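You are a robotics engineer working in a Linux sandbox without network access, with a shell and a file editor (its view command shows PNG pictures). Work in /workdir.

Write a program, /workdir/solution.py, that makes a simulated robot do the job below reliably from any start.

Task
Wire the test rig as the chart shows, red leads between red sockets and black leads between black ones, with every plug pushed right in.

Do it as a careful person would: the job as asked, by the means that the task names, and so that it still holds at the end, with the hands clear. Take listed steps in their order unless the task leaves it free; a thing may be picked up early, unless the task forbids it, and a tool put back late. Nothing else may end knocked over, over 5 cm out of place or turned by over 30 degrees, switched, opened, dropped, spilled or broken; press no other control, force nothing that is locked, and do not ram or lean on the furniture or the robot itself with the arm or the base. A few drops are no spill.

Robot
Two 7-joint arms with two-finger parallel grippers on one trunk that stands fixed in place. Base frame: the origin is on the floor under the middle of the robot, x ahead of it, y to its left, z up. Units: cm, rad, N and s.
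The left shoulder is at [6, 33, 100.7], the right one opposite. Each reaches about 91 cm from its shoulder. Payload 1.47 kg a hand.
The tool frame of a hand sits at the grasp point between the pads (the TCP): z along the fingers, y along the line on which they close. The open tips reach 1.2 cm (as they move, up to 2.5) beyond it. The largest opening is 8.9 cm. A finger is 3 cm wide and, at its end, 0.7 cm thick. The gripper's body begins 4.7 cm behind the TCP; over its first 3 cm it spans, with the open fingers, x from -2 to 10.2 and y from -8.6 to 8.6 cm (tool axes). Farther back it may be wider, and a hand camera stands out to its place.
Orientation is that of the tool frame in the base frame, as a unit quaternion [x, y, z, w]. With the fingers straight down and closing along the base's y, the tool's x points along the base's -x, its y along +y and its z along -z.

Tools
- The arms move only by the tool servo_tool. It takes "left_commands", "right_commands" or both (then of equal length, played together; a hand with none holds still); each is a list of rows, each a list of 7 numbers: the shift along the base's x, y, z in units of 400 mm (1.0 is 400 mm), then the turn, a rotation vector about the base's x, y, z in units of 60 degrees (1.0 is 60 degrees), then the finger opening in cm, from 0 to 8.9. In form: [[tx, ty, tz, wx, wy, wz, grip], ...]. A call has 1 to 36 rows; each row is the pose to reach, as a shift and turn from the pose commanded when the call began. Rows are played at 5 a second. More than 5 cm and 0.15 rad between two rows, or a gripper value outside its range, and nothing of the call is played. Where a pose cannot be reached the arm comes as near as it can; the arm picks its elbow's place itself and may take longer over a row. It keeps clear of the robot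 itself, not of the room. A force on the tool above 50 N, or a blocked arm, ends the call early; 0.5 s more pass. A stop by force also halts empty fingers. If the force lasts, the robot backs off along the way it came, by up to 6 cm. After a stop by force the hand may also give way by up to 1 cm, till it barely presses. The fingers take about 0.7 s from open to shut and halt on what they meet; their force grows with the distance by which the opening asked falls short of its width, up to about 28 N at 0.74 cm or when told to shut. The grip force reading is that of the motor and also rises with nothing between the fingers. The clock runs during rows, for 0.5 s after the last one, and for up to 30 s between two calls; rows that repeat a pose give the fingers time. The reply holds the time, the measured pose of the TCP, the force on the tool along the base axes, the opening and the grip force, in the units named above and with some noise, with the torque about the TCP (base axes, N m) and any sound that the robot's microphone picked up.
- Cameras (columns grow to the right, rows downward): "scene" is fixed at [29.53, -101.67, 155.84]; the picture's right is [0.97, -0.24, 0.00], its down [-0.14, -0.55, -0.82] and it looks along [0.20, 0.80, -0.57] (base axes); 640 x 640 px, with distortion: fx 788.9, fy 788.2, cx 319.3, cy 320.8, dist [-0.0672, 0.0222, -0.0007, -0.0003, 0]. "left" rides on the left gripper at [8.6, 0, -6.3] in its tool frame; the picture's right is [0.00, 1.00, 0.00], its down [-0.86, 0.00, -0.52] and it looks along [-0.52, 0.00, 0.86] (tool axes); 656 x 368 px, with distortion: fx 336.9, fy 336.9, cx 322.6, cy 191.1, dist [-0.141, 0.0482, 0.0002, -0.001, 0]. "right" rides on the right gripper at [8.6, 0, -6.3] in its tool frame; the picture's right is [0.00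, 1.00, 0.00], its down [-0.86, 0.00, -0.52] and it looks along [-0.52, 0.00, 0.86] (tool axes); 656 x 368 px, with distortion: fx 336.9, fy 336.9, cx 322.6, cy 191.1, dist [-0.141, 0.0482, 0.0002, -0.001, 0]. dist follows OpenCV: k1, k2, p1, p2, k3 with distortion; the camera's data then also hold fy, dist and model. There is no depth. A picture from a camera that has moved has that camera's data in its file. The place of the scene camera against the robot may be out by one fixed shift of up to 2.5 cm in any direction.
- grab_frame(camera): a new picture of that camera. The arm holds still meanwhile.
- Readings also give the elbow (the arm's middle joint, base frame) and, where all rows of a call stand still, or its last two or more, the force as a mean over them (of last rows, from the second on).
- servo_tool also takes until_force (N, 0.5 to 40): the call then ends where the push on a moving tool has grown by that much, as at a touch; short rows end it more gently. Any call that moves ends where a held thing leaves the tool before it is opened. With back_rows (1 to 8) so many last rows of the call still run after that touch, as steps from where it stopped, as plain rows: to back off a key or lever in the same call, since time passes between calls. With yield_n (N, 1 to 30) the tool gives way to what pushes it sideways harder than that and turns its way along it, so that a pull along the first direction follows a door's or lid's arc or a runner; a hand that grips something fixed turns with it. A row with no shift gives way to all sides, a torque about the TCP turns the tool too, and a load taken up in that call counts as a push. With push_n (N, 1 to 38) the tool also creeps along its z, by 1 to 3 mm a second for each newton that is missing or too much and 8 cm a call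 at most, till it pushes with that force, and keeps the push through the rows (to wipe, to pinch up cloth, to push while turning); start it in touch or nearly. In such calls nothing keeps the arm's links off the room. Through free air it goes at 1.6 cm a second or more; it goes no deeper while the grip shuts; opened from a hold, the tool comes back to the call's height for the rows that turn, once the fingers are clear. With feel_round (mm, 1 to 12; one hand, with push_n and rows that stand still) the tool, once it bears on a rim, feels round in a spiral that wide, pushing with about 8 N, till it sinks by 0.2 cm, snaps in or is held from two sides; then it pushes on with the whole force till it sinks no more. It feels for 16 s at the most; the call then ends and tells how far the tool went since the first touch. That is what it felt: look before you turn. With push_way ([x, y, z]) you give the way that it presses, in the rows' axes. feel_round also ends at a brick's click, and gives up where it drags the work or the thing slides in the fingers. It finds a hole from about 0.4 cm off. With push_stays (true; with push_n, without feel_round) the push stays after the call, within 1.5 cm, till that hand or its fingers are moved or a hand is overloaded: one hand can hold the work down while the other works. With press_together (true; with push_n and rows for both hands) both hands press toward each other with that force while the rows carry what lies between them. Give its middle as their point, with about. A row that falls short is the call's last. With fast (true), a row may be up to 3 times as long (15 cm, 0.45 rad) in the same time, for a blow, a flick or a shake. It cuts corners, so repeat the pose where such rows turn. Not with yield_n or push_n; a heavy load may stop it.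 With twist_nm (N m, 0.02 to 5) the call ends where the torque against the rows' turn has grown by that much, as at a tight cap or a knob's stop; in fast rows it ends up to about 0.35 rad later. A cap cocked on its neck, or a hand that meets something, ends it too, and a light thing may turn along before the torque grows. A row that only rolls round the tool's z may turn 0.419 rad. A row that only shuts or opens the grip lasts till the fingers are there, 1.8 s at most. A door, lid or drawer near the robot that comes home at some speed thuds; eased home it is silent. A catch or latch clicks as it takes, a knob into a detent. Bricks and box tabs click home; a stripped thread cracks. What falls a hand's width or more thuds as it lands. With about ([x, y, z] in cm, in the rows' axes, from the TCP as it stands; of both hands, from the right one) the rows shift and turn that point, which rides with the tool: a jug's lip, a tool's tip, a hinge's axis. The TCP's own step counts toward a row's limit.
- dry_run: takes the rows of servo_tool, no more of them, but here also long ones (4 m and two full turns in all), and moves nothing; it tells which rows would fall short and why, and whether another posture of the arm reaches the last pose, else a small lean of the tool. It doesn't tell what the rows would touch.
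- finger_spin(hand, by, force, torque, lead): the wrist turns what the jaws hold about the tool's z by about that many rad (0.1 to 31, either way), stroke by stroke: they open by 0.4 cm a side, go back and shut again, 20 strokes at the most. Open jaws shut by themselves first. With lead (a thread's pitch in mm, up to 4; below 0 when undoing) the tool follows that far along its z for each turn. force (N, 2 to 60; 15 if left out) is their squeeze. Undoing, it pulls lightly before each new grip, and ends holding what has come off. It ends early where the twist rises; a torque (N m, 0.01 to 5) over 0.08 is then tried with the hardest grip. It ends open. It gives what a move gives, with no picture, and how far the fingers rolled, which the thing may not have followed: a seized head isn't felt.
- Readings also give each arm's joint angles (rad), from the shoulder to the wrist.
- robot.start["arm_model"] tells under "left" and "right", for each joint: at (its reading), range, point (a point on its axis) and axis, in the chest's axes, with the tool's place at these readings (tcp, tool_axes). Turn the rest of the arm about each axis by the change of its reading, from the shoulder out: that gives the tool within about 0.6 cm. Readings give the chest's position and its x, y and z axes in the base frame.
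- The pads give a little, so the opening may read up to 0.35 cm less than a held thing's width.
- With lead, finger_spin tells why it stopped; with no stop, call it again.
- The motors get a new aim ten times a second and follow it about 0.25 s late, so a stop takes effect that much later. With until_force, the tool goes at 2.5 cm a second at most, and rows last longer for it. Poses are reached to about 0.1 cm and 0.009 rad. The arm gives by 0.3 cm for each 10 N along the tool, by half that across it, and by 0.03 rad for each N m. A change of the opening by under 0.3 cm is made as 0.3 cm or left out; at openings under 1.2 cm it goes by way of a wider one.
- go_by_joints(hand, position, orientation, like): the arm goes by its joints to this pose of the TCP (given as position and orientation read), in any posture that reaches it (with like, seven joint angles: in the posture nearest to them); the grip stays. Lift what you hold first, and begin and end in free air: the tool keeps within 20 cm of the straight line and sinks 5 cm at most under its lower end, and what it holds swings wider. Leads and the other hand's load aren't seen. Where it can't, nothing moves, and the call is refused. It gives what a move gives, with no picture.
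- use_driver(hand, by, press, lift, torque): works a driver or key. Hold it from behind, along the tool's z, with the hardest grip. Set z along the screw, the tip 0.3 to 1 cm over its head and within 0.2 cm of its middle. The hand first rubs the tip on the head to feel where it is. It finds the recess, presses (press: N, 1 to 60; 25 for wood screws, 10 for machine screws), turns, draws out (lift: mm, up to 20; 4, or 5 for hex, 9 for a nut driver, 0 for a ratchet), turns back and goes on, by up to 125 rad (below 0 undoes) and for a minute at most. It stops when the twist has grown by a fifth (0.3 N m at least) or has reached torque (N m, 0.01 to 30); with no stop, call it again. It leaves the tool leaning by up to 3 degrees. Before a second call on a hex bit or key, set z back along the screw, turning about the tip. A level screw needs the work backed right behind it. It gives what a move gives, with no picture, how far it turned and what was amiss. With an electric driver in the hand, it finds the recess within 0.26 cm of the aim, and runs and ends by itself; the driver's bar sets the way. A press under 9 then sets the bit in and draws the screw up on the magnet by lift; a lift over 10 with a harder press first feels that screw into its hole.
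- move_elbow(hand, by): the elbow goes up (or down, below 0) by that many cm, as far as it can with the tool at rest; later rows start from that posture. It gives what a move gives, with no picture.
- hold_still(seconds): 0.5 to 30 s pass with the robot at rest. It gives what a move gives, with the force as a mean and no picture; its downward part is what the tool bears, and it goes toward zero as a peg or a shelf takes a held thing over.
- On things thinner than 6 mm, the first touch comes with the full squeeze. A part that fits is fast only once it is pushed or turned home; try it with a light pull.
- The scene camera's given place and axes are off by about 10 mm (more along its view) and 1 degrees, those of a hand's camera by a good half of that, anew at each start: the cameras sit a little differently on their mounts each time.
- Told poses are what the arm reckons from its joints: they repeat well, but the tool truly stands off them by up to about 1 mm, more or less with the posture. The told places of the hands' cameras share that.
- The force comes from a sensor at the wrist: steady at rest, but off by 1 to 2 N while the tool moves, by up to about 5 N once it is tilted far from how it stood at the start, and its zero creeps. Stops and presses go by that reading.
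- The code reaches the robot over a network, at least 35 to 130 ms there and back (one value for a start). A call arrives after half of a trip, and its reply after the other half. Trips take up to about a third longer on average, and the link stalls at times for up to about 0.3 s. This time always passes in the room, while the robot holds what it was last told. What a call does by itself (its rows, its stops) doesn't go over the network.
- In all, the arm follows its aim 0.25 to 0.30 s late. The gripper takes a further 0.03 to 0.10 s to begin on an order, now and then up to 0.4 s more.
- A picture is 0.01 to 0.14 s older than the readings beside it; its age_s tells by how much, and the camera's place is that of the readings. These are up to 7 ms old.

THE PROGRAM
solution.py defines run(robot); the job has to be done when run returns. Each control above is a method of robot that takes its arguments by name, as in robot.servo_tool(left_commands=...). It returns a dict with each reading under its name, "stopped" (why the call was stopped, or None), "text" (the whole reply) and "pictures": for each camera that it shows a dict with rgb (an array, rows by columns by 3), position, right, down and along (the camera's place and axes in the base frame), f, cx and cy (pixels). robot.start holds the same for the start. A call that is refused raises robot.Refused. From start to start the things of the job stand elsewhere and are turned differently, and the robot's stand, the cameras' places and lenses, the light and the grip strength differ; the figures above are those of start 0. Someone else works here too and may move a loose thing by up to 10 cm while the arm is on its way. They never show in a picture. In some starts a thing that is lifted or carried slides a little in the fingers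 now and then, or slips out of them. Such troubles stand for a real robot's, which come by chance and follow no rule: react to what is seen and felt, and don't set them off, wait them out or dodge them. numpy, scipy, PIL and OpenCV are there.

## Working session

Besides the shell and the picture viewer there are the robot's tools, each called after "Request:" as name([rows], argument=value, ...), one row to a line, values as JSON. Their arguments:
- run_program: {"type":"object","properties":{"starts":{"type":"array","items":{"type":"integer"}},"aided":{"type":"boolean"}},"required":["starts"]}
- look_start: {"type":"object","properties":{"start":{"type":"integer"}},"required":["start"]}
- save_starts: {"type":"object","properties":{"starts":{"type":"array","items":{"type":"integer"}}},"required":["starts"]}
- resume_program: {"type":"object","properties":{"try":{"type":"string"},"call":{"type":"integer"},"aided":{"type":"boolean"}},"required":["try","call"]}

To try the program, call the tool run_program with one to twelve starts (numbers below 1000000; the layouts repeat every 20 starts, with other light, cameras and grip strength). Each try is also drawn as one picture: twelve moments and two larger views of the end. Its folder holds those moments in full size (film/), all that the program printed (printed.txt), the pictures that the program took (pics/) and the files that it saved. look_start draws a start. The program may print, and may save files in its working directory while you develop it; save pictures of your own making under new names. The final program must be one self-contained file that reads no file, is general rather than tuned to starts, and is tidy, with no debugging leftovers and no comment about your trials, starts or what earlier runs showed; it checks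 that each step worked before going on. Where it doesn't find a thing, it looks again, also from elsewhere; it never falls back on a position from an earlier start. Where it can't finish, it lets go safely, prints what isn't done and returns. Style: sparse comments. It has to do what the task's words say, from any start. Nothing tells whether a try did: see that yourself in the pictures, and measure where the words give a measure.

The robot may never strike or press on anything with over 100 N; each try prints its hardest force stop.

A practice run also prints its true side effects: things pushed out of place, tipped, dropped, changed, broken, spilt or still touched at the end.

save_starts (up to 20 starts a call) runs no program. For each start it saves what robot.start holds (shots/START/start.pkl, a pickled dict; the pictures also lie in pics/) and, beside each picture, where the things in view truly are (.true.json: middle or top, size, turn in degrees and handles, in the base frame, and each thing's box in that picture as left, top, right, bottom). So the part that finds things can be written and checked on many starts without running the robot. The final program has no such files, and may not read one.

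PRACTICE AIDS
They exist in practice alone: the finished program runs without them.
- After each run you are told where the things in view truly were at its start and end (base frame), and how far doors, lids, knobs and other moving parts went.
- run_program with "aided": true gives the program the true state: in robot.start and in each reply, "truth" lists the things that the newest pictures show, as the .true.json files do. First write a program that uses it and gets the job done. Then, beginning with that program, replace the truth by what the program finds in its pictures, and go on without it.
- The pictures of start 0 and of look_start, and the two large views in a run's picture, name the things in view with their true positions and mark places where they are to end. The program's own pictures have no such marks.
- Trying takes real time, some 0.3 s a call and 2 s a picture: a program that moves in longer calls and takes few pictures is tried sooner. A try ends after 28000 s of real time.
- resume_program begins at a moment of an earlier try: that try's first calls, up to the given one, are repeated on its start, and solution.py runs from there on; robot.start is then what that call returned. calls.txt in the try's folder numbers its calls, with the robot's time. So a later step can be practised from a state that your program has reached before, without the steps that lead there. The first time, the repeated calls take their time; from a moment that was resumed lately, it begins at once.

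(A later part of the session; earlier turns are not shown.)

View /workdir/start0/pics/000_scene.png

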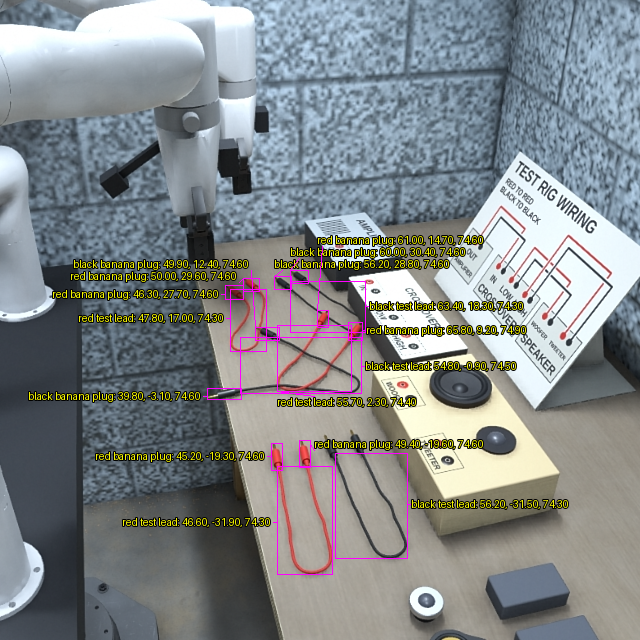

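```bash
cd /workdir; ls runs/008_start2 runs/008_start2/film; sed -n 1,75p runs/008_start2/log.txt | cut -c1-230
```

```text
runs/008_start2:
calls.txt
film
film.png
log.txt
pics
printed.txt
seen01.jpg
seen01.pkl
seen02.jpg
seen02.pkl
seen03.jpg
seen03.pkl
seen04.jpg
seen04.pkl
seen05.jpg
seen05.pkl
seen06.jpg
seen06.pkl
seen07.jpg
seen07.pkl
seen08.jpg
seen08.pkl
seen09.jpg
seen09.pkl
seen10.jpg
seen10.pkl
seen11.jpg
seen11.pkl
seen12.jpg
seen12.pkl
seen13.jpg
seen13.pkl
seen14.jpg
seen14.pkl
seen15.jpg
seen15.pkl
seen16.jpg
seen16.pkl
seen17.jpg
seen17.pkl
seen18.jpg
seen18.pkl
seen19.jpg
seen19.pkl
seen20.jpg
seen20.pkl
seen21.jpg
seen21.pkl
seen22.jpg
seen22.pkl
seen23.jpg
seen23.pkl
seen24.jpg
seen24.pkl
seen25.jpg
seen25.pkl
seen26.jpg
seen26.pkl
seen27.jpg
seen27.pkl
seen28.jpg
seen28.pkl
seen29.jpg
seen29.pkl
seen30.jpg
seen30.pkl
seen31.jpg
seen31.pkl
seen32.jpg
seen32.pkl
seen33.jpg
seen33.pkl
seen34.jpg
seen34.pkl
seen35.jpg
seen35.pkl
seen36.jpg
seen36.pkl
seen37.jpg
seen37.pkl
seen38.jpg
seen38.pkl
seen39.jpg
seen39.pkl
seen40.jpg
seen40.pkl
seen41.jpg
seen41.pkl
seen42.jpg
seen42.pkl
seen43.jpg
seen43.pkl
seen44.jpg
seen44.pkl
solution.py
state.pkl

runs/008_start2/film:
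00_0s.png
01_60s.png
02_128s.png
03_205s.png
04_317s.png
05_454s.png
06_739s.png
07_1037s.png
08_1293s.png
09_1510s.png
10_1883s.png
11_2121s.png
  #1 servo left n2  t2.4 real3 p[41.98, 19.32, 106.71] F[0.0, -0.1, 0.1] w8.88 q[ 0.56 -0.33 -0.17  2.08 -0.05  1.38 -2.73]   
  #2 servo right n2  t3.3 real4 p[44.88, -11.2, 106.66] F[0.0, -0.1, -0.4] w8.88 q[ 0.58 -0.12 -0.06  1.88 -0.01  1.38 -2.62]   
  #3 go_by left n0  t5.8 real6 p[29.04, 19.49, 110.66] F[1.0, 0.7, -0.4] w8.88 q[ 0.35 -0.47  0.    2.06  0.18  1.83 -1.34] dq 0.01  
  #4 go_by left n0  t7.7 real8 p[28.02, 32.0, 115.71] F[-0.4, -0.2, -0.1] w8.88 q[-0.14 -0.8   0.09  2.13  0.07  1.8  -0.36] dq 0.00  
  #5 servo right n15  t11.3 real10 p[47.4, -11.67, 101.52] F[-0.2, 0.1, -0.2] w8.88 q[ 0.41 -0.37 -0.    2.48  0.53  0.55 -1.36]   
  #6 look right 008_right.png
  #7 servo right n8  t13.7 real13 p[56.51, -9.28, 102.15] F[-0.2, -0.1, 0.1] w8.88 q[ 0.16  0.02  0.29  1.98 -0.03  0.8   0.07]   
  #8 look right 010_right.png
  #9 servo right n4  t15.3 real15 p[55.98, -24.33, 102.13] F[-0.5, 0.2, -0.7] w8.88 q[ 0.02 -0.16  0.14  2.18  0.05  0.76  0.14]   
  #10 look right 012_right.png
  #11 servo right n7  t17.5 real17 p[45.28, -21.36, 101.06] F[0.0, 0.0, -0.2] w8.88 q[-0.22 -0.61  0.67  2.56 -0.27  0.7   1.47]   
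  #12 look right 015_right.png
  #13 servo right n9  t20.2 real20 p[30.03, -46.9, 115.61] F[0.5, -0.2, -0.6] w8.88 q[ 0.04 -0.67 -0.33  2.04 -0.2   1.75  0.04]   
  #14 servo left n11  t23.1 real23 p[45.81, 26.69, 101.06] F[-2.0, -1.4, 1.0] w8.88 q[-0.62 -0.92  0.93  2.66  0.39  0.6   0.89]   
  #15 look left 019_left.png
  #16 servo left n5  t25.1 real25 p[56.4, 28.05, 102.13] F[-1.1, -0.4, 0.4] w8.88 q[-0.9  -0.23  1.    2.12  0.02  0.84  0.5 ]   
  #17 look left 021_left.png
  #18 servo left n4  t26.8 real27 p[56.04, 13.05, 102.07] F[-1.6, -0.7, 0.5] w8.88 q[-0.87 -0.03  1.31  2.   -0.24  0.87  0.56]   
  #19 look left 023_left.png
  #20 servo left n5  t28.7 real29 p[44.29, 11.5, 100.5] F[-2.5, -1.3, 0.9] w8.88 q[-0.5  -0.88  1.15  2.51  0.24  0.62  0.9 ]   
  #21 look left 026_left.png
SURVEY (0.02207215925744467, 48.92426498648187) 74.00554427769812 [ 0.52  0.22 -0.02  0.   -0.    0.  ] [ 0.07 -0.31 -0.33 -0.    0.    0.01]
SEEN 1 views 10 bench 74.01
      0  r[44.82 33.36 74.71][ 0.18  0.98 -0.02]0.96 mate 1 7.1 cord 51
      1  r[48.95 32.62 74.68][ 0.18  0.98 -0.02]0.95 mate 0 7.1 cord 51
      2  r[ 43.22 -18.82  74.75][ 0.25  0.97 -0.02]0.92 mate 3 6.9 cord 51
      3  r[ 47.8  -20.69  74.75][ 0.27  0.96 -0.03]0.92 mate 2 6.9 cord 51
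      4  r[58.54 12.51 74.7 ][-0.05  1.   -0.05]0.88 mate 5 7.0 cord 51
      5  r[54.35 12.28 74.7 ][-0.05  1.   -0.04]0.87 mate 4 7.0 cord 51
      0  b[53.94 36.63 74.57][0.21 0.98 0.03]0.89 mate 1 6.6 cord 51
      1  b[58.04 35.75 74.56][0.21 0.98 0.  ]0.88 mate 0 6.6 cord 51
      2  b[49.43  3.09 74.54][-0.03  1.   -0.  ]0.86 mate 5 6.7 cord 51
      3  b[ 57.47 -16.84  74.56][-0.18  0.98  0.01]0.86 mate 4 6.6 cord 51
      4  b[ 53.34 -17.6   74.55][-0.19  0.98 -0.  ]0.85 mate 3 6.6 cord 51
      5  b[45.25  3.17 74.53][-0.01  1.    0.  ]0.85 mate 2 6.7 cord 51
PLAN WOOFER r[54.35 12.28 74.7 ][-0.05  1.   -0.04]0.87 left cost 1.53 grasp 0.00 style [0.   0.18 3.   0.57] yaw -1.03 swing 0
  #22 servo left n1  t60.1 real99 p[44.32, 11.5, 100.49] F[-2.4, -1.2, 0.9] w2.96 q[-0.5  -0.87  1.15  2.5   0.23  0.62  0.9 ]   
  #23 go_by left n0  t61.7 real100 p[46.05, 5.91, 112.86] F[-2.3, -2.5, 0.5] w2.96 q[ 0.03 -0.53  0.51  2.31  0.28  0.62  0.32] dq 0.01  
  #24 go_by left n0  t63.1 real101 p[54.59, 7.46, 110.76] F[-1.4, -2.4, 0.5] w2.96 q[ 0.52 -0.19 -0.09  2.11  0.36  0.62 -0.27] dq 0.02  
  #25 go_by left n0  t64.5 real103 p[55.15, 8.92, 93.12] F[-0.5, -0.7, 0.1] w2.96 q[ 0.99  0.22 -0.63  1.98  0.42  0.86 -0.84] dq 0.02  
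  #26 go_by left n0  t65.8 real104 p[54.32, 11.79, 87.94] F[0.1, 0.4, 0.0] w2.96 q[ 1.36  0.58 -1.05  1.85  0.41  1.07 -1.36] dq 0.06  
  #27 look left 034_left.png
  #28 servo left n3 {'until_force': 5} t69.5 real107 p[54.41, 11.62, 80.31] F[-0.3, 1.0, 0.0] w2.96 q[ 1.27  0.7  -0.93  1.89  0.53  0.94 -1.41]   
  #29 look left 036_left.png
NEAR r[54.35 12.28 74.7 ][-0.05  1.   -0.04]0.87 -> r[54.34 12.31 74.64][-0.06  1.   -0.01]0.96
  #30 servo left n8 {'until_force': 3} t73.2 real111 p[54.47, 11.35, 76.72] F[-0.1, 0.4, 0.5] w2.96 q[ 1.24  0.78 -0.87  1.88  0.55  0.88 -1.39]  stopped in row 8 (left hand): the force on the tool changed by as much as was asked;
TOUCH True [-0.11  0.08  1.  ]
  #31 servo left n1  t73.9 real112 p[54.45, 11.36, 76.82] F[-0.1, 0.5, 0.2] w2.96 q[ 1.25  0.78 -0.87  1.88  0.55  0.88 -1.39]   
  #32 servo left n1  t75.1 real114 p[54.44, 11.36, 76.82] F[-0.1, 0.3, 0.2] w1.27 q[ 1.25  0.78 -0.87  1.88  0.55  0.88 -1.39]   
  #33 servo left n24 {'until_force': 10} t93.2 real146 p[65.91, -14.0, 88.76] F[-2.5, -4.7, -0.1] w1.27 q[ 0.9   0.79 -0.42  1.64  2.51  0.86 -2.46]   
  #34 look left 043_left.png
HELD [-0.02 -0.08 -0.  ] [-0.99  0.    0.17] 0.01 [0.91 0.77 0.73] [ 0.08 -0.03  0.  ] 1.11
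  #35 servo left n19 {'until_force': 4} t97.1 real154 p[65.88, -13.94, 85.27] F[-2.2, -4.8, 1.4] w1.27 q[ 0.88  0.87 -0.4   1.63  2.58  0.93 -2.52]  stopped in row 14 (left hand): the force on the tool changed by as much as was as
FIRST [-0.01 -0.   -0.5 ]
  #36 servo left n8 {'push_n': 25, 'feel_round': 4} t100.3 real161 p[65.89, -13.95, 84.01] F[-1.6, -5.7, 0.7] w1.23 q[ 0.87  0.9  -0.39  1.62  2.61  0.95 -2.56]  stopped in row 8 (left hand): it sank and bears again, or is held fr
PUSHED 1.76 True
  #37 servo left n1  t101.3 real163 p[65.88, -13.95, 83.99] F[-2.7, -4.9, 0.1] w1.92 q[ 0.87  0.9  -0.39  1.62  2.61  0.95 -2.56]   
  #38 servo left n7 {'until_force': 6} t108.6 real167 p[61.36, -6.26, 95.99] F[-2.6, -5.0, 0.1] w1.92 q[ 0.9   0.43 -0.45  2.01  2.41  0.92 -2.52]   
  #39 servo left n1  t109.8 real168 p[61.27, -6.22, 95.98] F[-2.6, -4.8, 0.0] w8.88 q[ 0.9   0.42 -0.45  2.02  2.41  0.92 -2.52]   
  #40 go_by left n0  t112.3 real170 p[56.86, -4.18, 101.9] F[-1.7, -3.6, -0.2] w8.88 q[ 0.94  0.14 -0.36  2.02  1.28  0.42 -1.64] dq 0.02  
  #41 go_by left n0  t114.3 real171 p[47.09, -8.58, 101.61] F[-1.3, -2.7, 0.3] w8.88 q[ 1.13  0.   -0.34  2.15  0.13  0.39 -0.7 ] dq 0.32  
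  #42 look left 053_left.png
  #43 servo left n11  t117.2 real174 p[55.83, -12.64, 102.13] F[-1.5, -0.8, 0.5] w8.88 q[ 1.14  0.6  -0.46  1.2  -0.05  1.17  0.78]   
  #44 look left 056_left.png
  #45 servo left n5  t119.2 real176 p[55.74, 4.22, 102.1] F[-1.4, -1.1, 0.5] w8.88 q[ 1.11  0.09 -0.56  1.91 -0.1   0.81  0.62]   
  #46 look left 058_left.png
  #47 servo left n5  t120.9 real178 p[44.12, 2.38, 100.74] F[-2.5, -1.1, 0.2] w8.88 q[ 1.22 -0.16 -0.29  2.25 -0.92  0.94  1.92]   
  #48 look left 061_left.png
SEEN 2 views 4 bench 74.04
      0 WOOFER r[ 66.99 -15.73  83.23][-0. -0. -1.]0.87 mate 3 1.4 cord 43
      1  r[44.82 33.36 74.71][ 0.18  0.98 -0.02]0.96 mate 2 3.6 cord 51
      2  r[48.95 32.62 74.68][ 0.18  0.98 -0.02]0.95 mate 1 3.6 cord 51
      3  r[60.97  5.42 74.76][-0.1   0.99 -0.06]0.92 mate 0 1.4 cord 46
      4  r[ 43.19 -18.84  74.66][ 0.26  0.96 -0.04]0.89 mate 5 3.4 cord 51
      5  r[ 47.8  -20.73  74.77][0.3  0.95 0.04]0.89 mate 4 3.4 cord 51
```

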